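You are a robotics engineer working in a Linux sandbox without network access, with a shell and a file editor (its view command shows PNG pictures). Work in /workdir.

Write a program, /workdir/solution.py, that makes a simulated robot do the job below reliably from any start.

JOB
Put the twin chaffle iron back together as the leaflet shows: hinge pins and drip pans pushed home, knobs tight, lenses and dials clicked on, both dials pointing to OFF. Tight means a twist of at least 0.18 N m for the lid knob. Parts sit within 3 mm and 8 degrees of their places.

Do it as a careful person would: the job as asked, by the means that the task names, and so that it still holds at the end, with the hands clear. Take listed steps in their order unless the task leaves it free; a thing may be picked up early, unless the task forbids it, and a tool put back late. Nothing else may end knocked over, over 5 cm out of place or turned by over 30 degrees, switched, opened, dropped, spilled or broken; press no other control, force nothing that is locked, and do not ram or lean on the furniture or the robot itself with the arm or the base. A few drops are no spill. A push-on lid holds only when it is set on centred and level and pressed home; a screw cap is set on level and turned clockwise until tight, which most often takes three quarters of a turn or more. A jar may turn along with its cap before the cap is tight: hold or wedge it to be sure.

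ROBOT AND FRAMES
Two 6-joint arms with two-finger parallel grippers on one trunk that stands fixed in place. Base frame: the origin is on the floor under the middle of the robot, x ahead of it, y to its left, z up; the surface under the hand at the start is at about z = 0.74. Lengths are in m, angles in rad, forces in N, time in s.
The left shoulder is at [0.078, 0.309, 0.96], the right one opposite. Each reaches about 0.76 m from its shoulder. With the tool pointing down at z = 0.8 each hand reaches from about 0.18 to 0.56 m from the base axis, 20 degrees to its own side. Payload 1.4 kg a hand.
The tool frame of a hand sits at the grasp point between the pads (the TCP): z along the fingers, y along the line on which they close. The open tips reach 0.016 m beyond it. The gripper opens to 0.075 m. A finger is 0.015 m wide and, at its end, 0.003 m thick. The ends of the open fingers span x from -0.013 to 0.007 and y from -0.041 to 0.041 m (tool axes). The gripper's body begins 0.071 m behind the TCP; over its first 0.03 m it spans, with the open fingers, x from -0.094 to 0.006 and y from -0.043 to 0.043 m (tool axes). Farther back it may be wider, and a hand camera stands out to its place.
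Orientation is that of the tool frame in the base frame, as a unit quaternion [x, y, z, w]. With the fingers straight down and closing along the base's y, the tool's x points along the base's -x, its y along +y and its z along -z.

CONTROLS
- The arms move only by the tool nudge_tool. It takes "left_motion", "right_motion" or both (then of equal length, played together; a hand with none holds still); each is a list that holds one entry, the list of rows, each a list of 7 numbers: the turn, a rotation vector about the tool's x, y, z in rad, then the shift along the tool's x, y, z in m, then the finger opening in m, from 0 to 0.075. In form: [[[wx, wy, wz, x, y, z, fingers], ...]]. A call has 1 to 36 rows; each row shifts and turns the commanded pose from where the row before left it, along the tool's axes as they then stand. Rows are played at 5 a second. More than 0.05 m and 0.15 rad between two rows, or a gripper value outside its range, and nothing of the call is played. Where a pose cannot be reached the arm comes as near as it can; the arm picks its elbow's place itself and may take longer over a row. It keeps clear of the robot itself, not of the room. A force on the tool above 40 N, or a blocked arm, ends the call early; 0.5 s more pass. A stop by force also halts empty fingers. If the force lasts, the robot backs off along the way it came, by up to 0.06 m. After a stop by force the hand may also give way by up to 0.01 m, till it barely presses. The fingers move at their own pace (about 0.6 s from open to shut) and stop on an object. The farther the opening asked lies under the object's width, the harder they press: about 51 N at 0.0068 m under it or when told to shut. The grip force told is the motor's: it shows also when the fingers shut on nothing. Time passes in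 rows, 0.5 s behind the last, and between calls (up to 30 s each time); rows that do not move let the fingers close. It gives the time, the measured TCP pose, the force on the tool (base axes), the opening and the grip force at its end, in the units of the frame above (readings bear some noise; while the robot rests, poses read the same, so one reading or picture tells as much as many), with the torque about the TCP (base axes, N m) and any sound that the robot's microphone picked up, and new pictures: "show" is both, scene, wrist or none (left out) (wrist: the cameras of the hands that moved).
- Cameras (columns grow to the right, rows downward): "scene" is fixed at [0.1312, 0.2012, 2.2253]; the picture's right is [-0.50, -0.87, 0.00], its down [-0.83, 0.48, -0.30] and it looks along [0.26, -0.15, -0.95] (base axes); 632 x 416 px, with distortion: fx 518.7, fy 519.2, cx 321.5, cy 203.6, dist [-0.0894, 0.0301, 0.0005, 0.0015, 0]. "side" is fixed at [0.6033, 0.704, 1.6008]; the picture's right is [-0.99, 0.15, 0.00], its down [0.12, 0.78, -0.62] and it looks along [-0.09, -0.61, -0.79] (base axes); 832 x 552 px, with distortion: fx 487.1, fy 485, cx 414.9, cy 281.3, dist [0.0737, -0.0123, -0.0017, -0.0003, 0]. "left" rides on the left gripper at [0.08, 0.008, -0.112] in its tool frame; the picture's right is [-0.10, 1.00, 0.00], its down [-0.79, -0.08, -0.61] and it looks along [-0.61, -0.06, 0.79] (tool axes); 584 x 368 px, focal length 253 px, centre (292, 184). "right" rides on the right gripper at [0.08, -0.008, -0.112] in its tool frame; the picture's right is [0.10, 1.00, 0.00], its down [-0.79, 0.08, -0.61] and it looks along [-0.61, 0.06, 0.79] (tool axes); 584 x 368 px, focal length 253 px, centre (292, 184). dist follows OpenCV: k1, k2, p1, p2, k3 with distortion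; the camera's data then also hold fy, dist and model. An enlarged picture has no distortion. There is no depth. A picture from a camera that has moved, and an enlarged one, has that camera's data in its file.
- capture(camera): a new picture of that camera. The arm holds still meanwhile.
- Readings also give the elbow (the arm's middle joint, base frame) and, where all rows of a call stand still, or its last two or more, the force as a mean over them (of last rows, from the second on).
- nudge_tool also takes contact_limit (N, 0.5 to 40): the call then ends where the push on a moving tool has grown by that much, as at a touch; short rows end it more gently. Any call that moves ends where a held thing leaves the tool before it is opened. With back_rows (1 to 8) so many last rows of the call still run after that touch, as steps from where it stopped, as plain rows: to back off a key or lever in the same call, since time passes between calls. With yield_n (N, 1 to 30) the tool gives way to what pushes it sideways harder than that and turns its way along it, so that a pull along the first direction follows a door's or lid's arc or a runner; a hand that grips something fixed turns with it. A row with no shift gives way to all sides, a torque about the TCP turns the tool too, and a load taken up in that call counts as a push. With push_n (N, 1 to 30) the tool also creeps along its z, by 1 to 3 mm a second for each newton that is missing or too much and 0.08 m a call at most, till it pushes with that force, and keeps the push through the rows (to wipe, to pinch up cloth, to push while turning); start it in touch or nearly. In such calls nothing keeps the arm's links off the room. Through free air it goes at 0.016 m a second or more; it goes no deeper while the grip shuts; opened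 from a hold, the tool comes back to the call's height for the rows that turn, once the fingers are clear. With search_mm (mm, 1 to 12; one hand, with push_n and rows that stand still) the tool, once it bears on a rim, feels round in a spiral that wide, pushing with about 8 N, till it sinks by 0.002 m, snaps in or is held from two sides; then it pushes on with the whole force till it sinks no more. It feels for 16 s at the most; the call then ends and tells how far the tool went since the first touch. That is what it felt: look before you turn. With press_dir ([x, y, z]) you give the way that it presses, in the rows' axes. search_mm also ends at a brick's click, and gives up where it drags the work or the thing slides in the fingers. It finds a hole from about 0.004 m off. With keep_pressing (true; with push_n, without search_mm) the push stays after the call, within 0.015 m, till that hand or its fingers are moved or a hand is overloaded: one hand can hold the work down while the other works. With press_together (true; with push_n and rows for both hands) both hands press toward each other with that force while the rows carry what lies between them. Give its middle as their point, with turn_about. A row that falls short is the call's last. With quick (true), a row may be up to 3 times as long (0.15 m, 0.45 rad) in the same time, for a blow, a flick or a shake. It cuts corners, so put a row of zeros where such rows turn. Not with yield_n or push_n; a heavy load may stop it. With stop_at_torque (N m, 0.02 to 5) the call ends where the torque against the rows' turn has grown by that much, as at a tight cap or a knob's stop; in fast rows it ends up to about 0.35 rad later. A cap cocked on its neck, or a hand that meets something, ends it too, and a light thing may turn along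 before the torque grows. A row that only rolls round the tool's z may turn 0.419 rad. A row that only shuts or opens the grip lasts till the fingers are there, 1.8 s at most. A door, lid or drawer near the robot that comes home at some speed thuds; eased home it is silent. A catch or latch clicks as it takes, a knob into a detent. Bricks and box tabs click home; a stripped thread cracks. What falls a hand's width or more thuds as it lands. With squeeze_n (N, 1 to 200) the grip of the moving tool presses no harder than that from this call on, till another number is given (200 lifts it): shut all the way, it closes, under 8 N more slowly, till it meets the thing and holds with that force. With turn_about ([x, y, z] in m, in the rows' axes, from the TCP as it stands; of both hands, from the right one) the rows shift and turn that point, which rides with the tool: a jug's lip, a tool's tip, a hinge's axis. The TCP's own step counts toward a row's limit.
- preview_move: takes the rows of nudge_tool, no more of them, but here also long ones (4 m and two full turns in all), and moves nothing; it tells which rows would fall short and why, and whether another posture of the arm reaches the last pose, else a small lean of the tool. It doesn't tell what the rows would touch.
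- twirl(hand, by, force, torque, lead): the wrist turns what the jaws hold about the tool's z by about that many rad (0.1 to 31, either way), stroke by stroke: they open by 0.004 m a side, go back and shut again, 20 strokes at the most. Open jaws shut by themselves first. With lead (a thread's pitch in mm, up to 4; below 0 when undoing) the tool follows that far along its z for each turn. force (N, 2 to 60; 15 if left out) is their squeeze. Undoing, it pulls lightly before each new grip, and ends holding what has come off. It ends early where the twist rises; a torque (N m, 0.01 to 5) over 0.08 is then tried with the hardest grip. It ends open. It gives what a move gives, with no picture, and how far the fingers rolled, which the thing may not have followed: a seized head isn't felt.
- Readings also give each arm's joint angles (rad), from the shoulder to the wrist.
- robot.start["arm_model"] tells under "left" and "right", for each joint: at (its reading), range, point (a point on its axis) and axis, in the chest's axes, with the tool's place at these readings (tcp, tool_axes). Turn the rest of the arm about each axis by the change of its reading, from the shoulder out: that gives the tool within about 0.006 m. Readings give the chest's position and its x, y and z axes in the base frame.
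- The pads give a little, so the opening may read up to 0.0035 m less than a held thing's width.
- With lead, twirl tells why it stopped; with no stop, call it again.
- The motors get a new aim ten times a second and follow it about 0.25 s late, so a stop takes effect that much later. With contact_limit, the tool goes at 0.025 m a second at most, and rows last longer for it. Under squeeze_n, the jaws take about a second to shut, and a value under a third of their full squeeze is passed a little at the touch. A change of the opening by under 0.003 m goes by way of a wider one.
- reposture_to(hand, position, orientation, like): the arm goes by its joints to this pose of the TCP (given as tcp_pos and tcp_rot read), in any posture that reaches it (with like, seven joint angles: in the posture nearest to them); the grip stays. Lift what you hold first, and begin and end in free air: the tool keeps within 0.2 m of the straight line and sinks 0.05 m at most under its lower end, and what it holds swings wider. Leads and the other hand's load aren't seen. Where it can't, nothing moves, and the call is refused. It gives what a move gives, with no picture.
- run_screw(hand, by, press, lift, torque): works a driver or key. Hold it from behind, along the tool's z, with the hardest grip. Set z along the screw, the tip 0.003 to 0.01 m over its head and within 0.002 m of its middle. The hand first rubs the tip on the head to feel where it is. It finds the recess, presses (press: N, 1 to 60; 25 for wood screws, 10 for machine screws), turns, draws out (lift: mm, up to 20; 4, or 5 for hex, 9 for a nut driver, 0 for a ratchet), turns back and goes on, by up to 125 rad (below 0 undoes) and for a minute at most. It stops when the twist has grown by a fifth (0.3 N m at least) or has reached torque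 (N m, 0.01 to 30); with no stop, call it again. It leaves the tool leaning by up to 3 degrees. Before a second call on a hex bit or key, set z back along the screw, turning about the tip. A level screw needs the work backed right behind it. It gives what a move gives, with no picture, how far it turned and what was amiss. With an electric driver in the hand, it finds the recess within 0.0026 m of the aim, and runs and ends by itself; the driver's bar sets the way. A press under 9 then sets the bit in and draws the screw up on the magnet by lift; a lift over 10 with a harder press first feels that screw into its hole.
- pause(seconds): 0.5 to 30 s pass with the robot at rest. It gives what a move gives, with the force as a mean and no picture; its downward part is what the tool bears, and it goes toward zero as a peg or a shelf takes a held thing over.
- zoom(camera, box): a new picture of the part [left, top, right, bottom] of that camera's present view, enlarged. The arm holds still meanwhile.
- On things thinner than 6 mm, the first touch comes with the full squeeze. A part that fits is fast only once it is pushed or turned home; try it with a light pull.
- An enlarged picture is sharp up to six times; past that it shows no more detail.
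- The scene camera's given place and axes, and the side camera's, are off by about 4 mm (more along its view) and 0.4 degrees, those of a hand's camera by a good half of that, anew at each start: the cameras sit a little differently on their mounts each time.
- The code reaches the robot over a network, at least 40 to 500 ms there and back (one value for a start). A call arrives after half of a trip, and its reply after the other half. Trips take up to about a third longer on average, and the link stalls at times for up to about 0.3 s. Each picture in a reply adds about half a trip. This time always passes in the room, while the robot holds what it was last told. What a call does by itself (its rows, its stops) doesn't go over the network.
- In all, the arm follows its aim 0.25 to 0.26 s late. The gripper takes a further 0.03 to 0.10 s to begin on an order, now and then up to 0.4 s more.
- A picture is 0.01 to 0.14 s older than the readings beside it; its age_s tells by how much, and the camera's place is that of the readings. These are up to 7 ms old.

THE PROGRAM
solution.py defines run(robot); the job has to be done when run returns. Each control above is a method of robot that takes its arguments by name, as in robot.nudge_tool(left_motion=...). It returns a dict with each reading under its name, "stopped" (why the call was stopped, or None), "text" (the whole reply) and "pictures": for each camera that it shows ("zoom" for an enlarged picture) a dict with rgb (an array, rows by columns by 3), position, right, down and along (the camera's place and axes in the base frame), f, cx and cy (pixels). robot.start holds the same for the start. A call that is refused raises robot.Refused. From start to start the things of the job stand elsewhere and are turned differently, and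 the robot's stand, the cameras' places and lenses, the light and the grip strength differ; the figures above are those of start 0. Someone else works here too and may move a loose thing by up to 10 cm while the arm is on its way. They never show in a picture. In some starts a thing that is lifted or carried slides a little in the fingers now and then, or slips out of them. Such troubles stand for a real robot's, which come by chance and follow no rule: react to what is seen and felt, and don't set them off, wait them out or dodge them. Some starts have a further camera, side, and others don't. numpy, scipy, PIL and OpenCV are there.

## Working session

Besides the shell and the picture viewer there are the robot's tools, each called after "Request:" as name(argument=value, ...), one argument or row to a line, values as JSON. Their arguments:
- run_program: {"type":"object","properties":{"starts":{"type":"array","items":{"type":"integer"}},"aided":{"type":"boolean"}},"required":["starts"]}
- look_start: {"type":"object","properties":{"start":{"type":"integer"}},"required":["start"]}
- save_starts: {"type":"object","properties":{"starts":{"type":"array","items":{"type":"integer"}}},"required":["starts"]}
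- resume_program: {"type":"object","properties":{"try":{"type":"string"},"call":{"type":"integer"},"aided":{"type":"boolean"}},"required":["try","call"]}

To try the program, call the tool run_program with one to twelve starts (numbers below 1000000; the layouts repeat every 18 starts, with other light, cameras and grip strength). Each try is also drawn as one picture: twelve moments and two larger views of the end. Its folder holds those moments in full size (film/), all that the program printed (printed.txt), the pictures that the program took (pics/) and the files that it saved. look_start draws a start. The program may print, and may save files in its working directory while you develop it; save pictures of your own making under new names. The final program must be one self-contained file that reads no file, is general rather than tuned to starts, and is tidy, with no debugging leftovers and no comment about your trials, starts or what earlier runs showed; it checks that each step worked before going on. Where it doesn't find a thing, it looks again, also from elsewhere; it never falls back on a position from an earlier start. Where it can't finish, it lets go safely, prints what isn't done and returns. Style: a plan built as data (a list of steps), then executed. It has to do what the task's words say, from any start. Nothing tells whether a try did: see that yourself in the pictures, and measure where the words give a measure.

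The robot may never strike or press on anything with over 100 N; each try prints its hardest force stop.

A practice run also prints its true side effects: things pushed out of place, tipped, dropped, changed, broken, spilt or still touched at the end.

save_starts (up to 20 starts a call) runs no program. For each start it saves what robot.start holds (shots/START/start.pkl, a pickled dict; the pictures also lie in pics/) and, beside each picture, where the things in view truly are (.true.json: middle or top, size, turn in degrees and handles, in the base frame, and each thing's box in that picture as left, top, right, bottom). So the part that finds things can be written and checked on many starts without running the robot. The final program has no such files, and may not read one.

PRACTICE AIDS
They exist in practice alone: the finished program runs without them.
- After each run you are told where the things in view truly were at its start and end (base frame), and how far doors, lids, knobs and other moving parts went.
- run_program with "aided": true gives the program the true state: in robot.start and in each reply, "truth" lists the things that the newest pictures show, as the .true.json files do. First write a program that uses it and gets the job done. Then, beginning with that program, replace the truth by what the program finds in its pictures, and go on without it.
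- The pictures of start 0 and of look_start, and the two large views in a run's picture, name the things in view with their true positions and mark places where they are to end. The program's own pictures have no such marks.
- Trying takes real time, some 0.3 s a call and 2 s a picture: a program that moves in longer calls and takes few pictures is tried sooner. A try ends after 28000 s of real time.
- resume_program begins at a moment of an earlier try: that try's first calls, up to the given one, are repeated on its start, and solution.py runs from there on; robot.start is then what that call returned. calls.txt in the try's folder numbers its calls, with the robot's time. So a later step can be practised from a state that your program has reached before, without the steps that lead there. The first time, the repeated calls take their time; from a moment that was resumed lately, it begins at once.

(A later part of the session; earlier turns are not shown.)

```bash
cd /workdir && cat src/k_skills.py
```

```text
# ---------------------------------------------------------------- skills

TIGHT = 0.26


def likeliest(fitting):
    """The fit near what was expected or, if that is poor and a wider search does clearly better, the fit from that."""
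    near = fitting(False)
    far = fitting(True) if near.seen < 0.62 else near
    if far.seen > 1.2 * near.seen + 0.03: note("wide", near.seen, far.seen, twist_between(near.pose, far.pose))
    return far if far.seen > 1.2 * near.seen + 0.03 else near


class Track:
    """The straight way of a part into a seat. An offset on it is two lengths across it and the way still to go."""

    def __init__(self, step, seat, base):
        self.step, self.seat, self.base, self.key = step, seat, base, np.array(step.key) * MM
        across = np.cross(step.way, (1, 0, 0) if step.way[2] else UP)
        self.axes = np.array([np.cross(step.way, across), across, -step.way])
        self.hover = np.array([0, 0, (step.entry + 3) * MM - (step.seat[:3, 3] - seat[:3, 3]) @ step.way])

    @property
    def way(self):
        return self.base[:3, :3] @ self.step.way

    def place(self, offset):
        return self.base @ shift(offset @ self.axes) @ self.seat

    def offset(self, pose):
        return self.axes @ (apply(inverse(self.base) @ pose, self.key) - apply(self.seat, self.key))


class Skills:
    """What the hands can do with the parts and the base. The quarry is the thing that a hand last went for."""
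    SEEN = 0.25
    TOUCH = np.zeros(6)

    def __init__(self, robot):
        self.world = World(robot)
        self.hands = [Hand(robot, name, self.world) for name in ("left", "right")]
        self.planner, self.quarry = Planner(self.world, self.hands), None

    def use(self, hand):
        for other in self.hands:
            if other is not hand:
                other.park()

    # ---- looking

    def sight(self, hand, thing, shift_mm):
        """Measures a thing that stands free; gives its pose in the hand's present reckoning."""
        views, turn_deg = hand.close_views(thing.surround), shift_mm * MM / DEG / thing.kind.shape.radius
        if thing is self.world.base:
            return self.sight_base(hand, views)
        standing = not thing.askew
        fit = hand.see(thing, views, *(((shift_mm, shift_mm, 0.1), (0.05, 0.05, turn_deg)) if standing else (shift_mm, 2)))
        note("sight", thing, views, fit, None)
        if fit.seen < self.SEEN:
            raise Setback(f"the {thing.kind.name} is not where it was")
        if thing.kind in self.world.tumbled and standing and tilt_of(self.world.right_side(thing, views, fit.pose)) > math.pi / 2:
            raise Setback(f"the {thing.kind.name} is upside down")
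        thing.pose = level(fit.pose) if standing else fit.pose
        return fit.pose

    def sight_base(self, eye, views):
        """Measures the base in the views of an eye, a hand or the world's scene camera; gives its pose in that eye's reckoning."""
        fit = eye.see(self.world.base, views, (2, 2, 0.1), (0.05, 0.05, 0.7))
        note("base", self.world.base, views, fit, None)
        if fit.count < 40:
            return self.world.base.pose
        if fit.seen < self.SEEN:
            raise Setback("the base is not where it was")
        self.world.move(self.world.base, level(fit.pose))
        return fit.pose

    def sight_load(self, hand, views, shift_mm=0.3, turn_deg=(0.7, 1.5, 0.7)):
        """Measures the part in the fingers anew, also allowing that it has slid."""
        fit = likeliest(lambda widely: hand.see_load(views, *(((4, 1, 4), (3, 7, 3)) if widely else (shift_mm, turn_deg))))
        note("load", hand.load, views, fit, None)
        if fit.seen < self.SEEN:
            raise Setback(f"the {hand.load.kind.name} has moved in the fingers")
        hand.hold(hand.load, fit.pose)

    def sight_track(self, hand, track):
        """Measures the base and the held part in the same pictures."""
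        around_key = np.vstack([around(0.03, z, 8) + track.key for z in (0, 0.01)])
        views = hand.close_views(np.vstack([apply(hand.load.pose, np.vstack([around_key, hand.load.kind.shape.hull])),
                                            apply(self.world.base.pose @ track.step.seat, around_key)]))
        track.base = self.sight_base(hand, views)
        self.sight_load(hand, views)

    def sight_placed(self, eye, thing):
        """Measures a part on the base against the base; gives the fit and the base's pose in the eye's present reckoning."""
        step, views = thing.step, eye.close_views(thing.surround)
        base = self.sight_base(eye, views)
        prior = base @ step.guided(inverse(self.world.base.pose) @ thing.pose)
        fit = likeliest(lambda widely: self.world.fit(thing, views, prior, step.leeway(base, prior, widely)))
        note("seated", thing, views, fit, None)
        if fit.seen < self.SEEN:
            raise Setback(f"the {step} does not show in its place")
        fit.pose = base @ step.guided(inverse(base) @ fit.pose)
        self.world.move(thing, self.world.base.pose @ inverse(base) @ fit.pose)
        return fit, base

    def onlookers(self, thing):
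        """Brings a hand to where it sees a thing, three times over and each time from another side."""
        for hand, pose in itertools.islice(self.planner.viewpoints(thing), 3):
            self.use(hand)
            hand.travel(pose, 0.06)
            yield hand

    def merit(self, thing, colours, fit):
        """How well a fit explains what an eye saw: by its edges, by the colour within them and by resting on something."""
        shape = thing.kind.shape
        paint = colours.at(next(iter(shape.spots)), apply(fit.pose[None], shape.bulk)).mean()
        return fit.seen * fit.count / (fit.count + 30) * (1 + paint) * self.world.rests(thing, fit.pose)

    def guesses(self, thing, views, colours, near, scatter):
        """The few poses, near a given one or in a free seat, at which a part that may lie anyhow best fits one eye's views."""
        world, shape, falls = self.world, thing.kind.shape, self.world.falls(thing, near, scatter)
        painted = colours.at(next(iter(shape.spots)), apply(falls, shape.bulk)).mean(1)
        picks = falls[np.argsort(-(0.1 + painted) * world.random.uniform(0.6, 1, len(falls)))[:120]]
        seats = [raised(world.base.pose @ step.seat, 2 * MM) for step in PLAN if step.kind is thing.kind and not world.part(step)]
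        fits, best = [world.fit(thing, views, pose, spread(4, 7)) for pose in (near, *seats, *picks)], []
        for fit in sorted(fits, key=lambda fit: -self.merit(thing, colours, fit))[:20]:
            if all(np.abs(apply(fit.pose, shape.hull).mean(0) - apply(pose, shape.hull).mean(0)).max() > 3 * MM for pose in best):
                best.append(fit.pose)
        return best[:6]

    def weigh_up(self, thing, sightings, pose):
        """Fits a guess to all sightings; gives its mean merit, the number of sightings that bear it out, and its pose."""
        pose = self.world.fit(thing, [view for views, _ in sightings for view in views], pose, spread(4, 7)).pose
        fits = [self.world.fit(thing, views, pose, spread(0.7, 1)) for views, _ in sightings]
        merits = [self.merit(thing, colours, fit) if fit.count > 25 else 0.45 for fit, (_, colours) in zip(fits, sightings)]
        return math.prod(merits) ** (1 / len(merits)), sum(fit.seen > 0.45 and fit.count > 50 for fit in fits), pose

    def stray(self, kind, eye, view, *but):
        """A list with the likeliest place, in a view of the table, of a part that is not known to be there; it may be empty."""
        colours = Colours(view, eye.table_colour)
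        colours.rule_out(view.covered([*self.world.solids(*but), *view.hiding], 3) | ~self.world.table_mask(view))
        pose, score = colours.best_place(kind, TABLE)
        note("stray", kind.name, getattr(eye, "name", "scene"), score, pose[:3, 3])
        return [pose] * int(score > 0.35)

    def trace(self, thing):
        """Finds out how a loose part lies that fell or did not show as it should; it is struck off unless two eyes agree on it."""
        self.use(None)
        self.quarry, world, sightings, guesses = thing, self.world, [], []
        world.tumbled.add(thing.kind)
        for eye in itertools.chain([world], self.onlookers(thing)):
            scatter = 0.012 if len(sightings) == 1 else 0.03
            views = eye.close_views(around(thing.kind.shape.radius + 2.5 * scatter, thing.pose[2, 3], 8, *thing.pose[:2, 3]))
            places, wide = [(thing.pose, scatter)], views[0]
            if eye is world:
                views = [views[1], *world.overview()]
                wide = TableMap(views[1:]).view
                places += [(pose, 0.008) for pose in self.stray(thing.kind, eye, wide, thing)]
            sightings.append((views, Colours(wide, eye.table_colour)))
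            guesses += [pose for place in places for pose in self.guesses(thing, *sightings[-1], *place)]
            merit, agreed, thing.pose = max((self.weigh_up(thing, sightings, pose) for pose in guesses), key=lambda rating: rating[0])
            note("fall", thing, sightings, merit, agreed)
            if agreed > 1 and merit > 0.7:
                pose = world.right_side(thing, views, thing.pose)
                thing.pose = level(pose) if tilt_of(pose) < 6 * DEG and pose[2, 3] < TABLE + 4 * MM else pose
                note("TRACED", thing)
                return True
        world.things.remove(thing)
        return False

    def sweep(self):
        """Eyes with their pictures of the table: the scene camera, then each hand from a few places."""
        self.use(None)
        yield self.world, TableMap(self.world.overview()).view
        for hand in self.hands:
            for pose in hand.lookouts():
                self.use(hand)
                hand.travel(pose, WIDE, 0.029)
                yield hand, hand.look()

    def seek(self, kind):
        """Looks all over the table for a missing part, and traces whatever has its colours."""
        for eye, view in self.sweep():
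            for pose in self.stray(kind, eye, view):
                self.world.things.append(Thing(kind, pose))
                if self.trace(self.world.things[-1]):
                    return

    # ---- carrying

    def approach(self, hand, thing, grip, opening):
        """Brings the fingers to a grip, measuring the thing on the way; gives its pose in the hand's present reckoning."""
        self.use(hand)
        self.quarry = thing
        hand.travel(backed(thing.pose @ grip, 0.06), opening)
        pose = self.sight(hand, thing, 3)
        hand.glide(backed(pose @ grip, 0.022))
        pose = self.sight(hand, thing, 0.8)
        hand.settle(pose @ grip, 1.5 * MM)
        return pose

    def pick(self, move):
        hand, thing, grips = move.hand, move.thing, move.grips or move.thing.kind.grips
        pose = self.approach(hand, thing, grips.poses[move.grip], grips.openings[move.grip])
        hand.grip(0, squeeze_n=200)
        if not -4.5 * MM < hand.width - grips.widths[move.grip] < 2 * MM:
            hand.grip(grips.openings[move.grip])
            raise Setback(f"the fingers did not close on the {thing.kind.name}")
        views = hand.close_views(thing.surround)
        step, thing.step, thing.fast, thing.checked = thing.step, None, False, False
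        hand.hold(thing, pose)
        hand.lag.weigh(0.5, 0.6)
        self.sight_load(hand, views, (0.6, 1.5, 0.6), (1, 0.7, 1.5))
        if step:
            self.withdraw(hand, step)
        hand.glide(raised(hand.pose, 0.015))

    def withdraw(self, hand, step):
        """Draws the held part out of its seat; one that sticks is left there."""
        way = self.world.base.pose[:3, :3] @ step.way
        depth = (hand.load.pose - self.world.base.pose @ step.seat)[:3, 3] @ way + (step.entry + 6) * MM
        if depth > 0:
            goal = shift(-depth * way) @ hand.pose
            hand.glide(goal, 0.005, wrench=np.r_[-step.force * way, 0, 0, 0])
            hand.glide(hand.pose, wrench=self.TOUCH)
            if (hand.pose - goal)[:3, 3] @ way > 7 * MM:
                hand.load.step = step
                self.let_go(hand)
                raise Setback(f"the {step} sticks")

    def let_go(self, hand):
        hand.grip(hand.width + PLAY + 2 * MM)
        if hand.load: note("weight", round(hand.lag.state[-1], 2))
        hand.unload()
        hand.glide(backed(hand.pose, 0.03), 0.006)

    def set_down(self, hand, pose):
        thing = hand.load
        hand.travel(raised(pose, 0.025) @ inverse(hand.held))
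        with contextlib.suppress(Setback):
            self.sight_load(hand, hand.close_views(thing.surround))
        hand.settle(raised(pose, 0.005) @ inverse(hand.held), 2 * MM)
        hand.glide(pose @ inverse(hand.held), 0.003, wrench=np.r_[-UP, 0, 0, 0], at=hand.burden)
        self.let_go(hand)
        thing.pose = thing.pose if tilt_of(pose) else level(thing.pose)

    def drag(self, move):
        """Slides a thing over the table, pinched or hooked by the shut fingertips; the base is pulled harder until it comes."""
        hand, thing, drags, heavy = move.hand, move.thing, move.grips, move.thing is self.world.base
        slide, opening = (move.stopover - thing.pose)[:3, 3], drags.openings[move.grip]
        force, squeeze = (11 * unit(slide), 200) if heavy else (-1.5 * UP * (opening == 0), 12)
        self.approach(hand, thing, drags.poses[move.grip], opening)
        hand.grip(0, squeeze_n=squeeze)
        start, lead = hand.pose, np.zeros(3)
        note("drag", hand.width * 1e3, opening * 1e3, slide)
        for _ in range(3):
            hand.glide(shift(slide + lead) @ start, 0.01, wrench=np.r_[force, 0, 0, 0], at=TIPS)
            short = (slide - (hand.pose - start)[:3, 3]) * (1, 1, 0)
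            note("short", short, (hand.pose - start)[2, 3] / MM)
            if np.linalg.norm(short) < 8 * MM:
                break
            force, lead = (force + np.clip(300 * short, -6, 6), lead) if heavy else (force, np.clip(lead + short, -0.04, 0.04))
        hand.glide(hand.pose, wrench=self.TOUCH)
        note("dragged", twist_between(start, hand.pose))
        self.world.move(thing, shift(*(hand.pose - start)[:2, 3], 0) @ thing.pose)
        hand.grip(opening)
        hand.glide(backed(hand.pose, 0.035), 0.006)

    # ---- fitting

    def peck(self, hand, track, goal, force=0.0):
        """Takes the held part to an offset on its track, pressing it on with this force; gives the offset reached."""
        free = not force and goal[2] > track.hover[2] - 1.5 * MM
        hand.glide(track.place(goal) @ inverse(hand.held), 0.004, wrench=None if free else np.r_[force * track.way, 0, 0, 0],
                   at=apply(hand.held, track.key))
        note("peck", goal, force, "found", track.offset(hand.load.pose))
        return track.offset(hand.load.pose)

    def insert(self, hand, step):
        """Lines the held part up before its seat, takes it in and lets it go."""
        thing, hand.heard, drift = hand.load, "", self.world.drift(step)
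        track = Track(step, drift @ self.planner.best_seat(hand, step), self.world.base.pose)
        hand.travel(raised(track.place(track.hover), 0.04) @ inverse(hand.held))
        self.sight_track(hand, track)
        track = Track(step, drift @ self.planner.best_seat(hand, step, hand.load.pose), track.base)
        ready = track.place(track.hover + (0, 0, (2 + 5 * (step.finish == "shove")) * MM)) @ inverse(hand.held)
        if step.finish == "shove":
            hand.glide(raised(ready, 0.035))
        hand.settle(ready, 2.5 * MM)
        self.sight_track(hand, track)
        try:
            now = self.work_in(hand, track)
            if step.finish == "centre":
                self.centre(hand, track, now)
            if step.finish == "click":
                self.click(hand, track, now)
        except Setback:
            if not hand.empty:
                self.withdraw(hand, step)
            elif step.finish == "shove" and track.offset(thing.pose)[2] < track.hover[2] / 2:
                thing.step = step
            raise
        thing.step, thing.fast = step, step.finish == "click"
        lying = track.place(np.array([0, 0, max(now[2], 0) * (step.finish in ("shove", "screw"))]))
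        try:
            self.let_go(hand)
        finally:
            hand.unload()
            thing.pose = self.world.base.pose @ inverse(track.base) @ lying

    def work_in(self, hand, track):
        """Takes the held part in by short pecks, each a little aside if the last one stuck; gives the offset reached."""
        step, now = track.step, track.offset(hand.load.pose)
        for _ in range(3):
            if np.linalg.norm(now[:2]) > 1.0 * MM or abs(now[2] - track.hover[2]) > 2.5 * MM:
                now = self.peck(hand, track, track.hover)
        if np.linalg.norm(now[:2]) > 6 * MM:
            raise Setback(f"the {step} cannot be lined up")
        misses, bias, aside, stride = 0, np.zeros(2), np.zeros(2), 8 * MM
        while now[2] > step.slack * MM:
            before, goal = now, np.r_[aside + bias, max(now[2] - stride, (step.slack - 4.5) * MM)]
            now, stride = self.peck(hand, track, goal), 12 * MM
            bias = np.clip(bias + 0.35 * (aside - now[:2]), -2 * MM, 2 * MM)
            if now[2] > step.slack * MM and before[2] - now[2] < 0.6 * (before[2] - goal[2]):
                before, now = now, self.peck(hand, track, np.r_[0.5 * (now[:2] + aside), now[2] - MM], step.force)
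                if now[2] > max(before[2] - 2.5 * MM, step.slack * MM):
                    misses, stride = misses + 1, 8 * MM
                    if misses > 12:
                        raise Setback(f"the {step} does not go in")
                    aside = 0.7 * MM * math.sqrt(misses - 1) * np.array([math.cos(2.4 * misses), math.sin(2.4 * misses)])
                    self.peck(hand, track, np.r_[aside + bias, min(before[2] + 4 * MM, track.hover[2] + MM)])
                    if misses % 3 == 0:
                        self.sight_track(hand, track)
                    now = track.offset(hand.load.pose)
        return now

    def centre(self, hand, track, now):
        """Sets a part that its seat does not guide down anew until it is in the middle."""
        bias = np.zeros(2)
        for _ in range(5):
            if np.linalg.norm(now[:2]) < 1.1 * MM:
                break
            self.peck(hand, track, np.r_[bias, 4 * MM])
            now = self.peck(hand, track, np.r_[bias, -1.5 * MM])
            bias -= 0.5 * now[:2]

    def click(self, hand, track, now):
        """Presses the held part down harder and harder until it snaps on."""
        for force in (3, 6, 9, 12, 15):
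            if "snap" not in hand.heard:
                self.peck(hand, track, np.r_[now[:2], 0], force)
        hand.glide(hand.pose, wrench=self.TOUCH)
        if "snap" not in hand.heard:
            raise Setback(f"the {track.step} does not click on")

    def shove(self, thing):
        """Pushes a part home with the shut fingertips."""
        step = thing.step

        def course(base, pose):
            way = base[:3, :3] @ step.way
            heel = pose @ np.r_[np.array(thing.kind.heel) * MM, 1]
            return heel[:3], way, ((base @ step.seat)[:3, 3] - pose[:3, 3]) @ way

        heel, way, distance = course(self.world.base.pose, thing.pose)
        hand, tool = self.planner.best_push(thing, heel, way, distance, 5 * MM)
        self.use(hand)
        hand.travel(raised(shift(-9 * MM * way) @ tool, 0.035), 0)
        fit, base = self.sight_placed(hand, thing)
        seen, way, distance = course(base, fit.pose)
        start, home = shift(seen - heel - 8 * MM * way) @ tool, shift(seen - heel + distance * way) @ tool
        hand.settle(start, 1.5 * MM)
        hand.glide(home, 0.004, wrench=self.TOUCH)
        with contextlib.suppress(Setback):
            for force in (3, 6, 9, 12)[:3 + (thing.faults > 0)]:
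                hand.follow([home] * 3, np.r_[force * way, 0, 0, 0], TIPS)
                note("shove", force, (apply(hand.pose, TIPS) - apply(home, TIPS)) @ base[:3, :3])
                if (apply(hand.pose, TIPS) - apply(home, TIPS)) @ way > (4 + force) * MM:
                    break
        hand.follow([home] * 2, self.TOUCH)
        thing.pose = shift(np.clip((apply(hand.pose, TIPS) - apply(start, TIPS)) @ way - 8 * MM, 0, distance) * way) @ thing.pose
        hand.glide(shift(-10 * MM * way) @ home, 0.006, wrench=self.TOUCH)
        hand.glide(raised(hand.pose, 0.035))

    def screw(self, thing):
        """Turns a knob clockwise by long strokes with a light squeeze and, once it resists, by short ones with a harder squeeze.

        The first stroke is made with open fingers, to tell the twist from the joints' friction.
        """
        hand, grips = self.planner.best_stroke(thing)
        wide, yaw = thing.kind.grips.widths[0] + 4 * PLAY, yaw_of(thing.pose)

        def aim():
            fit, base = self.sight_placed(hand, thing)
            return flat_pose(*fit.pose[:2, 3], (base @ thing.step.seat)[2, 3] + 2 * MM, yaw) @ grips

        def stroke(tools, squeeze):
            hand.follow([tool for tool in tools[::-1] if np.linalg.norm(tool - tools[0]) < np.linalg.norm(hand.pose - tools[0])] + [tools[0]])
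            if np.linalg.norm(apply(hand.pose, TIPS) - apply(tools[0], TIPS)) > 2 * MM:
                hand.settle(tools[0], 1.5 * MM)
            if squeeze:
                hand.grip(0, squeeze_n=squeeze)
                if hand.width < 0.02:
                    raise Setback(f"the fingers did not close on the {thing.step}")
            hand.follow(tools, np.r_[-1.5 * UP * (squeeze > 0), 0, 0, 0], inverse(grips[0])[:3, 3])
            moment = hand.reply[hand.name + "_moment"][2]
            note("turn", squeeze, moment, hand.width * 1e3, twist_between(tools[-1], hand.pose), hand.reply[hand.name + "_wrist_force"])
            hand.grip(wide)
            return moment

        self.use(hand)
        hand.travel(backed(thing.pose @ grips[0], 0.035), wide)
        tools = aim()
        hand.settle(tools[0], 1.5 * MM)
        idle, twists, squeeze = stroke(tools, 0), [0.0], 0
        while sum(twist > TIGHT for twist in twists) < 2:
            if len(twists) * len(grips) > 500:
                raise Setback(f"the {thing.step} does not get tight")
            if twists[-1] < 0.1:
                squeeze = 14
                twists.append(stroke(tools, squeeze) - idle)
            else:
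                tools, squeeze = aim(), np.clip(squeeze + 8 * (twists[-1] < 1.15 * TIGHT), 25, 46).item()
                twists.append(stroke(tools[-5:], squeeze) - idle)
        hand.glide(backed(hand.pose, 0.035), 0.006)

    def align(self, thing):
        """Shifts and turns a part on the base, keeping its height and lean, until it is seen to be in its place."""
        move, grips = self.planner.best_take(thing), thing.kind.grips
        if move is None:
            raise Setback(f"the {thing.step} cannot be gripped")
        hand = move.hand
        self.approach(hand, thing, grips.poses[move.grip], grips.openings[move.grip])
        hand.grip(0, squeeze_n=15)
        goal = hand.pose
        for _ in range(6):
            fit, base = self.sight_placed(hand, thing)
            now, place = level(fit.pose), level(base @ thing.step.seat)
            off, before = twist_between(now, place), hand.pose
            note("align", off)
            if np.linalg.norm(off[:2]) < 0.8 * MM and abs(off[5]) < 2 * DEG or np.linalg.norm((goal - before)[:3, 3]) > 0.02:
                break
            goal = place @ inverse(now) @ goal
            hand.glide(goal, 0.003, wrench=self.TOUCH)
            change = twist_between(fit.pose, hand.pose @ inverse(before) @ fit.pose)
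            self.world.move(thing, twisted(thing.pose, change * (1, 1, 0, 0, 0, 1)))
        hand.glide(hand.pose, wrench=self.TOUCH)
        self.let_go(hand)
```

```bash
cd /workdir && cat src/f_parts.py src/f_steps.py
```

```text
# ---------------------------------------------------------------- the iron, its parts and the hand

WELL, HINGE, POSTS = (74, 14), (90, 72), (28, 120, -82)


def base_shape():
    shape = Shape(4)
    shape.block((-148, 148), (-106, 106), (0, 34))
    shape.paint("black", np.vstack([mesh([0], (-50, 80), [34]), mesh(np.linspace(-140, 140, 9), (-98, 98), [34]),
                                    mesh((-140, 140), (-60, -30, 60), [34])]))
    shape.paint("white", np.vstack([around(9, 42, 4, side * WELL[0], WELL[1]) for side in (1, -1)]))
    shape.paint("table", np.vstack([mesh(np.linspace(-140, 140, 6), (-118, 118), [17]), mesh((-160, 160), (-90, -30, 30, 90), [17])]))
    for side in (1, -1):
        x, y = side * WELL[0], WELL[1]
        shape.barrel((-144, side * 104.2, 31.8), (144, side * 104.2, 31.8), 2)
        shape.barrel((side * 146.2, -102, 31.8), (side * 146.2, 102, 31.8), 2)
        shape.tube(x, y, 53, 60, 34, 50)
        shape.tube(x, y, 0, 19, 34, 42)
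        for radius, z in ((60, 50), (55.4, 50), (53, 47.3), (19, 34), (19, 41), (17.5, 42)):
            shape.circle((x, y, z), radius)
        for hand in (1, -1):
            shape.frame(shape.block((x + 11 * hand, x + 19 * hand), (78, 102), (34, 82)))
            shape.frame(shape.solid([[(x + hand * u, end, z) for u, z in ((9, 34), (9, 47.5), (11.5, 50), (13, 50), (13, 34))]
                                     for end in (-66, -50)]))
            shape.stroke((x + 30 * hand, -106, 10), (x + 30 * hand, -106, 28))
            for face in (11, 19):
                shape.circle((x + face * hand, *HINGE), 3.4, axis=0)
        shape.stroke((x - 30, -106, 28), (x + 30, -106, 28))
        for post in POSTS[:2]:
            shape.tube(side * post, POSTS[2], 0, 3, 34, 43)
            shape.barrel((side * post, POSTS[2], 34), (side * post, POSTS[2], 41), 3)
    return shape


def ring_shape():
    shape = Shape(2)
    shape.tube(0, 0, 20, 29, 0, 7)
    shape.tube(0, 0, 23, 26, 0, 8.5)
    for radius, z in ((29, 0), (29, 7.1), (20.2, 7.1), (20.2, 0)):
        shape.circle((0, 0, z), radius)
    shape.paint("copper", around(24.5, 9, 16))
    shape.paint("table", np.vstack([around(35, 4, 10), around(10, 4, 6)]))
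    return shape


def lower_shape():
    shape = Shape(2.5)
    shape.tube(0, 0, 0, 52, 0, 9)
    shape.tube(0, 0, 48.5, 52, 0, 12)
    for radius, z in ((52, 12), (48.5, 12), (52, 0)):
        shape.circle((0, 0, z), radius)
    shape.frame(shape.block((-8, 8), (-88, -62), (1, 17)))
    shape.frame(shape.block((-6, 6), (-62, -51), (3, 12)))
    shape.paint("black", np.vstack([around(3, 9, 4), around(47, 11, 12), mesh((-4, 4), (-84, -79, -74, -67), [13])]))
    shape.paint("table", np.vstack([around(59, 6, 10), mesh((-16, 16), (-80, -68), [8])]))
    return shape


def upper_shape():
    shape = Shape(2.5)
    for inner, outer, low, high in ((0, 52, 0, 8), (41, 45, 8, 20), (0, 11, 8, 20), (0, 3, 20, 48)):
        shape.tube(0, 0, inner, outer, low, high)
    for radius, z, weight in ((52, 0, 1), (52, 8, 1), (41, 20, 1), (45, 20, 1), (41, 8, 0.5), (45, 8, 0.5), (11, 20, 1),
                              (11, 8, 1), (3, 20, 1), (2.2, 48, 1)):
        shape.circle((0, 0, z), radius, weight)
    shape.barrel((0, 0, 8), (0, 0, 20), 11)
    shape.barrel((0, 0, 21), (0, 0, 46), 3)
    shape.frame(shape.block((-10, 10), (51, 72), (2, 6)))
    shape.paint("black", np.vstack([around(25, 8, 4), around(47, 8, 12), mesh((-6, 0, 6), (61, 68), [6])]))
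    shape.paint("table", np.vstack([around(59, 6, 10), mesh((-16, 16), [66], [4]), mesh((-4, 4), (78, 83), [4])]))
    return shape


def lid_shape(colour):
    shape = Shape(2.5)
    for outer, high in ((59, 14), (56, 18), (52, 21), (17, 30.5)):
        shape.tube(0, 0, 0, outer, 0, high)
    shape.rounded((0, 0, 12.7), 52, 7)
    for radius, z in ((59, 0), (17, 20), (16.2, 30.5), (3.8, 30.5)):
        shape.circle((0, 0, z), radius)
    for radius in (27.4, 29.6, 35.4, 37.6, 43.4, 45.6):
        shape.circle((0, 0, 20.7), radius, 0.4)
    shape.barrel((0, 0, 20), (0, 0, 29.5), 17)
    shape.frame(shape.block((-10, 10), (57, 86), (0, 18)))
    shape.paint(colour, np.vstack([around(52, 20, 12), around(23, 20, 4)]))
    shape.paint("black", mesh((-6, 0, 6), (70, 76, 82), [15]))
    shape.paint("table", np.vstack([around(67, 8, 10), mesh((-19, 19), [78], [9])]))
    return shape


def pin_shape():
    shape = Shape(1.5)
    hexagon = around(8 / math.cos(30 * DEG), 0, 6)
    shape.frame(shape.solid([np.c_[np.full(6, x), hexagon[:, 1], 8 + hexagon[:, 0]] for x in (-31, -13)]))
    shape.solid([np.c_[np.full(6, x), 0.3 * hexagon[:, 1], 8 + 0.3 * hexagon[:, 0]] for x in (-13, 29)])
    shape.barrel((-12, 0, 8), (24, 0, 8), 3)
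    shape.barrel((25, 0, 8), (31, 0, 8), 3, 1)
    shape.stroke((31, -1, 8), (31, 1, 8), 2)
    shape.paint("steel", np.vstack([mesh((-22, -27, -17), (0, -4, 4), [13]), mesh(np.linspace(-7, 24, 9), [0], [9])]))
    shape.paint("table", np.vstack([mesh((-3, 10, 23), (-9, 9), [8]), mesh([-22], (-16, 16), [8]), mesh((-39, 37), (-2, 2), [8])]))
    return shape


def pan_shape():
    shape = Shape(2.5)
    shape.frame(shape.block((-33, 33), (-22, -18), (0, 20)))
    shape.frame(shape.block((-9, 9), (-42, -22), (1, 17)))
    shape.block((-28, 28), (-18, 42), (0, 2))
    for wall in (((-28, -26.5), (-18, 42)), ((26.5, 28), (-18, 42)), ((-28, 28), (40.5, 42)), ((-28, 28), (-18, -16.5))):
        shape.block(*wall, (0, 15.5))
    for z in (1, 15.5):
        shape.stroke((-24, 42, z), (24, 42, z))
        for x in (-28, 28):
            shape.stroke((x, -14, z), (x, 38, z))
    shape.paint("steel", mesh((0, -21, 21), (12, -6, 35), [8]))
    shape.paint("black", np.vstack([mesh((-4, 4), (-38, -32, -26), [12]), mesh((-29, -17, 17, 29), [-20], [12])]))
    shape.paint("table", np.vstack([mesh((-35, 35), (0, 18, 36), [8]), mesh((-18, 0, 18), [49], [8]), mesh((-20, 20), [-35], [8])]))
    return shape


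def can_shape(radius, height, colour):
    shape = Shape(1.2)
    shape.tube(0, 0, 0, radius, 0, height)
    shape.circle((0, 0, 0), radius)
    shape.circle((0, 0, height), radius - 0.3)
    shape.barrel((0, 0, 0), (0, 0, height), radius)
    shape.paint(colour, np.vstack([around(0.2 * radius, height, 2), around(0.7 * radius, height, 10)]))
    shape.paint("table", around(radius + 6, height / 2, 10))
    return shape


def circle_shape(radius, z):
    shape = Shape(radius / 5)
    shape.tube(0, 0, 0, radius, z, z)
    shape.circle((0, 0, z), radius)
    return shape


def leaflet_shape(width):
    shape = Shape(10)
    shape.solid([[(x, y, z) for x, z in ((-2, 0), (157, 253), (175, 253), (175, 0))] for y in (-width / 2 - 3, width / 2 + 3)])
    return shape


FINGER = ((16, -7, 6, 3.0), (-11, -29.8, 6, 7.6), (-48, -63, 6.5, 22.7), (-71, -84, 6.5, 24.0))


def hand_shape(opening):
    """The fingers (given as cuts across them: z, least and most x, thickness) and the gripper's body."""
    shape = Shape(1.5)
    shape.block((-94, 10), (-62, 62), (-101, -62))
    for side in (1, -1):
        cuts = np.array([[(x, side * (opening / MM / 2 + y), z) for x, y in ((least, 0), (least, 3), (most, thick), (most, 0))]
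                         for z, least, most, thick in FINGER])
        shape.solid(cuts[:2])
        shape.solid(cuts[1:])
        for run in (((5.8, 3.1, 15), (6, 7.6, -11), (6.45, 22.65, -48)), ((6, 0.6, 16), (6, 2.2, 16)),
                    ((5, 0, 16), (-7, -0.1, 16), (-37.4, 1.2, -20), (-66.7, 3.6, -52))):
            run = (np.array(run) + (0, opening / MM / 2, 0)) * (1, side, 1)
            for start, end in zip(run, run[1:]):
                shape.stroke(start, end)
    return shape


LINE_OF_SIGHT = np.array([(80, 0, -112, 30), (56, 0, -78, 18), (36, 0, -50, 8)]) * MM


def hand_balls(opening):
    """Centres and radii of balls that fill the hand, its camera and the wrist, with more margin farther back."""
    balls = [(x, y, -86, 19) for x in (-80, -56, -32, -8) for y in (-32, 0, 32)]
    balls += [(-44, 0, z, 40) for z in (-125, -165, -205)] + [(80, 0, -112, 24), (20, 0, -110, 14), (45, 0, -110, 14)]
    z, least, most, thick = np.array(FINGER)[::-1].T
    for at in (14.4, 10.5, 6, 0.5, -6, -14, -24, -37, -54):
        radius = np.interp(at, z, thick) / 2
        xs = np.linspace(np.interp(at, z, least) + radius, np.interp(at, z, most) - radius, 5 if at > -20 else 4)
        balls += [(x, side * (opening / MM / 2 + radius), at, radius + 0.03 * (14.4 - at)) for x in xs for side in (1, -1)]
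    return np.array(balls) * MM


@dataclass
class Grips:
    """Tool poses in a part's frame, with the width that each grips (0 for the shut fingertips) and a cost for being less sure."""
    poses: np.ndarray
    widths: np.ndarray
    costs: np.ndarray

    @property
    def openings(self):
        return self.widths + 2 * PLAY * (self.widths > 0)


def grips(*families, rolls=(0,), least_tilt=-35):
    """Each family: the point (mm) that the fingertips reach down to, width (mm), headings, lean, cost."""
    rows = []
    for point, width, headings, lean, cost in families:
        heading, tilt, roll = mesh(headings, np.arange(least_tilt, 66, 5), rolls).T
        poses = turn(0, lean * DEG) @ hand_turn(heading * DEG, tilt * DEG) @ turn(2, roll * DEG)
        tips = np.outer(np.clip(tilt / 6.5 - 1, -4, 5) * np.cos(roll * DEG), (1, 0, 0)) + (0, 0, 16)
        poses[:, :3, 3] = (point - np.einsum("nij,nj->ni", poses[:, :3, :3], tips)) * MM
        rows.append(Grips(poses, np.full(len(poses), width * MM), cost + ((tilt - 15) / 40) ** 2 + np.abs(roll) / 90))
    return joined(*rows)


def joined(*rows):
    return Grips(*(np.concatenate([getattr(row, name) for row in rows]) for name in ("poses", "widths", "costs")))


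def fingertips(points, cost=0, least_tilt=-35):
    return grips(*((point, 0, ANY, 0, cost) for point in points), rolls=(0, 45, -45, 90, -90), least_tilt=least_tilt)


def pinches(points, axis, widths, cost=0):
    """Grips at arm's length on a piece that is thin along an axis; they may be askew, for it gives way as the fingers close."""
    family = grips(*((point, width, ANY, 0, cost) for point in points for width in widths), rolls=range(-90, 91, 15), least_tilt=30)
    facing = np.abs(family.poses[:, axis, 1])
    keep = facing > 0.45
    return Grips(family.poses[keep] @ shift(0, 0, 4 * MM), family.widths[keep], (family.costs + 8 * (1 - facing))[keep])


def holds(*sites):
    """Grips from all sides. Each site: the point (mm) that is gripped, the width there, headings and a lean."""
    rows = []
    for point, width, headings, lean in sites:
        heading, tilt, depth = mesh(headings, np.arange(-180, 180, 5), (2, 5)).T
        poses = shift(np.array(point) * MM) @ turn(0, lean * DEG) @ hand_turn(heading * DEG, tilt * DEG)
        poses[:, :3, 3] += poses[:, :3, 2] * (depth[:, None] - 16) * MM
        rows.append(Grips(poses, np.full(len(poses), width * MM), 10 / depth))
    return joined(*rows)


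@dataclass(eq=False)
class Kind:
    """A sort of part. The repeat is the turn after which it looks the same; 0 if it is round.

    It is carried by its grips, slid along the table by its drags and turned over by its holds. The heel is the
    point (mm) at which it is pushed home. One that has the same outline upside down has a flip that turns it so,
    and a tell: an edge that only one of its faces has.
    """
    name: str
    shape: Shape
    repeat: float = 0.0
    grips: Grips = None
    drags: Grips = None
    holds: Grips = None
    heel: tuple = None
    flip: np.ndarray = None
    tell: Shape = None


def can_kind(name, colour, radius, height, bore, depth, repeat=0.0):
    middle = (0, 0, height / 2)
    return Kind(name, can_shape(radius, height, colour), repeat, grips(((0, 0, depth), 2 * radius, ANY, 0, 0)),
                holds=holds((middle, 2 * radius, ANY, 0), (middle, height, ACROSS, 90)),
                flip=shift(0, 0, height * MM) @ turn(1, math.pi), tell=circle_shape(bore, 0))


PLAY = 6 * MM
ANY, ALONG, ACROSS, ASKEW = np.arange(0, 360, 10), (90, 270), (0, 180), (0, 15, 30, 150, 165, 180, 195, 210, 330, 345)
BASE = Kind("base", base_shape(), 2 * math.pi, drags=grips(((0, WELL[1], 38), 42, ALONG, 0, 0)))
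RING = Kind("heating ring", ring_shape(), 0, grips(((0, 0, 3.0), 58, ANY, 0, 0)), fingertips([(0, 0, 2.5)]),
            holds(((0, 0, 4), 58, ANY, 0)))
LOWER = Kind("lower plate", lower_shape(), 2 * math.pi,
             grips(((0, -77, 9.8), 16, ALONG, 0, 0), ((0, -75, 5), 16, ALONG, 0, 0), ((0, -75, 13.8), 26, ACROSS, 0, 4)),
             holds=holds(((0, -76, 9), 16, ALONG, 0)), flip=shift(0, 0, 12 * MM) @ turn(1, math.pi), tell=circle_shape(48.5, 12))
UPPER = Kind("upper plate", upper_shape(), 2 * math.pi, grips(((0, 0, 11), 22, ANY, 0, 0)),
             holds=holds(((0, 0, 15), 22, ANY, 0), ((0, 64, 4), 20, ALONG, 0)))
TEAL, YELLOW = (Kind(colour + " lid", lid_shape(colour), 2 * math.pi, grips(((0, 0, 23.5), 34, ANY, 0, 0)),
                     holds=holds(((0, 0, 27), 34, ANY, 0), ((0, 75, 9), 20, ALONG, 0)))
                for colour in ("teal", "yellow"))
PIN = Kind("hinge pin", pin_shape(), 2 * math.pi,
           grips(((-23, 0, 3.5), 18, ACROSS, 0, 0.5), ((-22, 0, 12.6), 18, ALONG, 0, 2),
                 *(((-23, side, 6.3), 16, ACROSS, 30 * side, 0) for side in (1, -1))),
           joined(pinches(mesh((2, 18), [0], [6]), 1, (8, 16, 30)), pinches(mesh((2, 18), [0], [9]), 1, (2, 12), 5),
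                  fingertips(mesh((0, 16), (-20, 20), [3]), 8, 30), fingertips(mesh((0, 16), (-13, 13), [7]), 12, 30)),
           holds(((-22, 0, 8), 18, ACROSS, 0)), heel=(-31, 0, 8))
PAN = Kind("drip pan", pan_shape(), 2 * math.pi,
           grips(((0, -33, 5), 18, ALONG, 0, 0), ((0, -29.2, 6), 25.5, ACROSS, 0, 1), ((0, 0, 4), 56, ALONG, 0, 1)),
           joined(pinches(mesh((-27, 27), (2, 26), [11]), 0, (6, 18)), pinches(mesh([0], [41], [11]), 1, (6, 18)),
                  pinches([(0, -34, 9)], 0, (20, 30)), fingertips([(0, 12, 5)], 3, 30),
                  fingertips([(0, 0, 10), (0, 25, 10), (11, 12, 10), (-11, 12, 10)], 8, 30)),
           holds(((0, -33, 9), 18, ALONG, 0), ((0, 12, 8), 56, ALONG, 0)), heel=(0, -42, 9))
KNOB = can_kind("lid knob", "black", 15, 20, 4.4, 6)
DIAL = can_kind("heat dial", "white", 15, 17.5, 3.6, 5, 2 * math.pi)
LENS = can_kind("lamp lens", "amber", 8, 13.6, 3.6, 4)
CANS = (KNOB, DIAL, LENS)


# ---------------------------------------------------------------- the leaflet as a plan

AXLE = np.array([0, 0, 8 * MM])


@dataclass(eq=False)
class Step:
    """One part into one seat. Poses and ways are in the base's frame, lengths in mm.

    The part goes in along its way and first meets the iron when it is `entry` short of the seat; `key` is
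    the point of it that has to be lined up best, and it is in when no more than `slack` is left.
    `finish` tells how it is made fast, and it has to end `within` so much of the seat. A pin or a knob
    goes `on` the lid of an earlier step; a plate or a lid lies `over` the part of one.
    """
    kind: Kind
    where: str
    seat: np.ndarray
    entry: float
    key: tuple
    force: float
    finish: str = "rest"
    way: np.ndarray = field(default_factory=lambda: -UP)
    slack: float = 2.5
    within: float = 2.6
    on: "Step" = None
    over: "Step" = None

    def __str__(self):
        return f"{self.kind.name} ({self.where})"

    def short_of(self, length, roll):
        """The pose of a pin or a pan that has this far to go and is rolled about its way."""
        return shift(-self.way * length) @ self.seat @ shift(AXLE) @ turn(0, roll) @ shift(-AXLE)

    def guided(self, pose):
        """A measured pose of the part, set right by what its seat allows."""
        lying = inverse(self.seat) @ pose
        if self.finish == "shove":
            roll = wrap(6 * math.atan2(lying[2, 1], lying[1, 1])) / 6
            return self.short_of((apply(self.seat, AXLE) - apply(pose, AXLE)) @ self.way, roll * (self.kind is PIN))
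        if self.finish == "centre":
            return pose @ turn(2, lying[0, 3] / ((HINGE[0] - WELL[1]) * MM) - yaw_of(lying))
        return self.seat @ turn(2, yaw_of(lying)) if self.finish == "click" else pose

    def leeway(self, base, pose, widely):
        """The covariance of a part's pose in this seat, before it is looked at."""
        along = np.abs(self.way)
        if self.finish == "shove":
            cover = spread(0.6 + (3 + 4 * widely) * along, 1.3 + 15 * along * (self.kind is PIN), base)
            return carried(cover, apply(pose, AXLE), pose[:3, 3])
        return spread(0.7, 1, base) if self.finish == "click" else spread(2 + 3 * widely + 2 * along, 3 + 2 * widely, base)


def make_plan():
    sides = (("left", -1), ("right", 1))

    def at(x, y, z, yaw=0.0):
        return flat_pose(x * MM, y * MM, z * MM, yaw)

    def in_well(side, z):
        return at(side * WELL[0], WELL[1], z)

    rings = {name: Step(RING, name, in_well(side, 34), 8, (0, 0, 0), 3) for name, side in sides}
    lowers = {name: Step(LOWER, name, in_well(side, 43), 7, (0, -60, 0), 2, over=rings[name]) for name, side in sides}
    uppers = {name: Step(UPPER, name, in_well(side, 55), 25, (0, 68, 2), 2, "centre", within=2.2, over=lowers[name])
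              for name, side in sides}
    lids = {name: Step(lid, name, in_well(side, 62.5), 28, (0, 50, 0), 2.5, "centre", within=1.8, over=uppers[name])
            for lid, (name, side) in zip((TEAL, YELLOW), sides)}
    return [
        *rings.values(), *lowers.values(), *uppers.values(), *lids.values(),
        *(Step(PIN, name, at(side * (WELL[0] + 8.4), HINGE[0], HINGE[1] - 8, (side + 1) * math.pi / 2), 41.6, (29, 0, 8), 3,
               "shove", np.array([-side, 0.0, 0.0]), 3.5, 2.2, lids[name]) for name, side in sides),
        *(Step(KNOB, name, in_well(side, 93), 10, (0, 0, 0), 2.5, "screw", slack=6.5, on=lids[name]) for name, side in sides),
        *(Step(LENS, name, at(side * POSTS[0], POSTS[2], 34), 10, (0, 0, 0), 2.5, "click", slack=4.5) for name, side in sides),
        *(Step(DIAL, name, at(side * POSTS[1], POSTS[2], 34), 10, (0, 0, 0), 2.5, "click", slack=4.5) for name, side in sides),
        *(Step(PAN, name, at(side * WELL[0], -88, 10), 60, (0, 42, 0), 3, "shove", np.array([0.0, 1.0, 0.0]), 3.5, 2.2)
          for name, side in sides),
    ]


PLAN = make_plan()
```

```bash
cd /workdir && cat src/l_job.py src/z_run.py dev/q6.py
```

```text
# ---------------------------------------------------------------- the job

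class Job(Skills):
    """Executes the tasks of the schedule. Each tells whether it is done; if not, or after a setback, it is tried anew."""
    TRIES = 10

    @property
    def mishaps(self):
        return Setback, self.world.robot.Refused, ArithmeticError, LookupError, ValueError, cv2.error

    def execute(self, task):
        upset = False
        for _ in range(self.TRIES):
            try:
                if upset:
                    self.recover()
                upset = False
                if task.action(self, *task.arguments):
                    self.planner.shunned.clear()
                    return True
            except self.mishaps as why:
                note("SETBACK", task.name, why)
                self.planner.shunned += [hand.pose for hand in self.hands if not hand.parked]
                upset = True
        return False

    def prepare(self):
        for hand in self.hands:
            hand.fall_in_step(solve_joints(hand.side, hand.rest))
        self.world.chart()
        for hand in self.hands:
            self.use(hand)
            hand.get_bearings()
        for kind in World.SOUGHT:
            for _ in range(self.world.missing(kind)):
                self.seek(kind)
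        return True

    def look_around(self):
        self.use(None)
        self.world.survey()
        note("survey", [(t.kind.name, t.pose[:2, 3].round(3).tolist()) for t in self.world.things if not t.step])

    def make_room(self, steps):
        """Slides the base to where the hands reach the seats of these steps and all parts."""
        for _ in range(4):
            move = self.planner.best_slide(steps)
            note("move", "base", move)
            if move is None:
                break
            zone = swept(BASE.shape, self.world.base.pose, move.stopover)
            for thing in self.world.within(zone):
                self.put_aside(thing, zone)
            self.look_around()
            if not self.world.within(zone):
                self.drag(move)
                self.look_around()
        return True

    def put_aside(self, thing, *zones):
        move = self.planner.best_aside(thing, zones)
        note("move", "aside " + thing.kind.name, move)
        if move is None:
            raise Setback(f"the {thing.kind.name} cannot be put aside")
        self.pick(move)
        self.set_down(move.hand, move.stopover)
        if move.grips:
            self.trace(thing)

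    def fit(self, step):
        """Brings a step's part into its seat and makes it fast; tells whether it, and the lid that it goes on, sit well."""
        thing, below = self.world.part(step), step.on or step.over
        if thing is None and below and not self.fit(below):
            return False
        if step.on and not (thing and thing.fast):
            self.world.part(step.on).checked = False
        thing = thing or self.carry(step)
        if step.finish in ("shove", "screw") and not thing.fast:
            getattr(self, step.finish)(thing)
            thing.fast = True
        if step.on and not self.fit(step.on):
            return False
        thing.checked = thing.checked or step.kind in (KNOB, LENS) or self.sits_well(thing)
        return thing.checked

    def review(self, steps):
        """Looks at the parts of these steps from above, and more closely at any that seems amiss."""
        self.use(None)
        for thing in filter(None, map(self.world.part, steps)):
            thing.checked = False
            with contextlib.suppress(Setback):
                thing.checked = self.judge(self.world, thing) == "well"
        return all(self.fit(step) for step in steps)

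    def carry(self, step):
        """Brings a part to the step's seat, by way of stopovers if need be; one that is there already is set in anew."""
        if not self.world.part(step) and not self.world.loose(step.kind):
            self.seek(step.kind)
            self.tidy()
        for _ in range(6):
            placed, loose = self.world.part(step), self.world.loose(step.kind)
            in_lane = [thing for thing in self.world.within(self.planner.lane(step)) if thing in loose]
            for thing in in_lane[placed is None:]:
                self.put_aside(thing)
            move = self.planner.best_move(step, [placed] if placed else in_lane[:1] or loose)
            note("move", step, move)
            if move is None:
                break
            if move.dragged:
                self.drag(move)
                self.look_around()
                continue
            self.pick(move)
            if move.stopover is None:
                self.insert(move.hand, step)
                return move.thing
            self.set_down(move.hand, move.stopover)
        raise Setback(f"there is no way to bring the {step} to its seat")

    def sits_well(self, thing):
        """Whether a part is in its seat. If it is not, it is set right, or left to be pushed again."""
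        fault, riders = self.inspect(thing), self.world.riders(thing)
        if fault == "well":
            return True
        note("FAULT", str(thing.step), fault)
        thing.faults += 1
        if thing.kind is DIAL or riders and (fault == "aside" or any(rider.kind is KNOB for rider in riders)):
            self.align(thing)
        elif thing.step.finish == "shove" and thing.faults % 2:
            thing.fast = False
        else:
            for rider in riders:
                self.put_aside(rider)
            self.carry(thing.step)
        return False

    def judge(self, eye, thing):
        """Whether a part sits "well", "aside" or "high"; None if this eye cannot tell."""
        fit, base = self.sight_placed(eye, thing)
        lying = inverse(base @ thing.step.seat) @ fit.pose
        off, tilt = (apply(lying, AXLE) - AXLE) / MM, tilt_of(lying) * (thing.kind is not PIN)
        yaw, doubt = yaw_of(lying) * (thing.kind.repeat > 0), np.sqrt(np.diag(fit.cover)[:2]).max()
        note("offset", thing.kind.name, getattr(eye, "name", "scene"), off * MM, round(tilt / DEG, 1), round(yaw / DEG, 1), round(doubt / MM, 1))
        if doubt > MM:
            return None
        if abs(off[2]) > 2.6 or tilt > 5 * DEG:
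            return "high"
        return "aside" if np.linalg.norm(off[:2]) > thing.step.within or abs(yaw) > 4.5 * DEG else "well"

    def eyes(self, thing):
        """Brings one eye after the other to where it sees a part; a dial's pointer is read by the scene camera."""
        if thing.kind is DIAL:
            self.use(None)
            yield from [self.world] * 2
        yield from [hand for hand in self.hands if apart(hand.pose, thing.pose) < 0.16]
        yield from self.onlookers(thing)

    def inspect(self, thing):
        """The verdict on a part on the base; a fault is confirmed from a second side."""
        step, verdicts = thing.step, []
        for eye in self.eyes(thing):
            with contextlib.suppress(Setback):
                verdicts += filter(None, [self.judge(eye, thing)])
            if "well" in verdicts or len(verdicts) > 1:
                break
        if not verdicts:
            if not thing.fast and not self.world.riders(thing):
                self.quarry, thing.step = thing, None
            raise Setback(f"the {step} does not show in its place")
        return verdicts[-1]

    def free(self, hand):
        """Sets down what a hand still holds and draws it back; a part that it has lost may have shifted those that lie free."""
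        if hand.load:
            hand.grip(0)
            if hand.empty:
                note("LOST", hand.load.kind.name, hand.load.pose[:3, 3])
                hand.unload()
                for thing in self.world.things:
                    thing.checked &= thing.fast
            else:
                self.set_down(hand, self.planner.best_rest(hand))
        if not hand.parked:
            hand.grip(max(hand.opening, hand.width + PLAY, 0.02))
            hand.glide(backed(hand.pose, 0.03), 0.006, wrench=self.TOUCH)

    def tidy(self):
        """Looks at the whole table and stands up what has tumbled."""
        self.look_around()
        for _ in range(5):
            for thing in [thing for thing in self.world.loose() if thing.askew][:1]:
                self.put_aside(thing)
                self.look_around()

    def recover(self):
        for hand in self.hands:
            self.free(hand)
        if self.quarry in self.world.loose():
            self.trace(self.quarry)
        self.tidy()

    def leave(self):
        """Empties the hands and takes them clear of the table."""
        for hand in self.hands:
            for action in (self.free, Hand.park) * 2:
                with contextlib.suppress(*self.mishaps):
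                    action(hand)


@dataclass
class Task:
    name: str
    action: callable
    arguments: tuple = ()


SCHEDULE = [
    Task("find the parts", Job.prepare),
    *(Task(f"fit the {step}", Job.fit, (step,)) for step in PLAN[:2]),
    Task("bring the base within reach", Job.make_room, (PLAN[2:],)),
    *(Task(f"fit the {step}", Job.fit, (step,)) for step in PLAN[2:]),
    Task("look the iron over", Job.review, ([step for step in PLAN if step.kind in (TEAL, YELLOW, PIN, DIAL, PAN)],)),
]


def run(robot):
    job = Job(robot)
    undone = list(itertools.dropwhile(job.execute, SCHEDULE))
    job.leave()
    print("Not done: " + "; ".join(task.name for task in undone) if undone else "The iron is put together.")
from sh0 import *
import sh0
K={k.name:k for k in KINDS.values()}
for f in sorted(glob.glob('/workdir/runs/032*/f/*.pkl')):
    d=pickle.load(open(f,'rb')); k=K[d['kind']]
    if not k.tell or d['hand'] is None: continue
    W=World(None); W.things=[Thing(K[n],p) for n,p in d['things']]; t=Thing(k,d['fit'])
    vs=[View(dict(rgb=r,f=fo,cx=c[0]+.5,cy=c[1]+.5),p,[(hand_shape(d['hand'][0]),d['hand'][1])]) for r,fo,c,p in d['views']]
    g=W.fit(t,vs,t.pose,spread(1,1))
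    if g.seen<0.42 or g.count<100: continue
    out=[]; sh0.note=lambda *a:out.append('%.2f/%d'%a[2:])
    p=W.right_side(t,vs,g.pose)
    print(f[23:-4],k.name[-5:],'seen %.2f tilt %3.0f ->%3.0f'%(g.seen,tilt_of(g.pose)/DEG,tilt_of(p)/DEG),*out)
```

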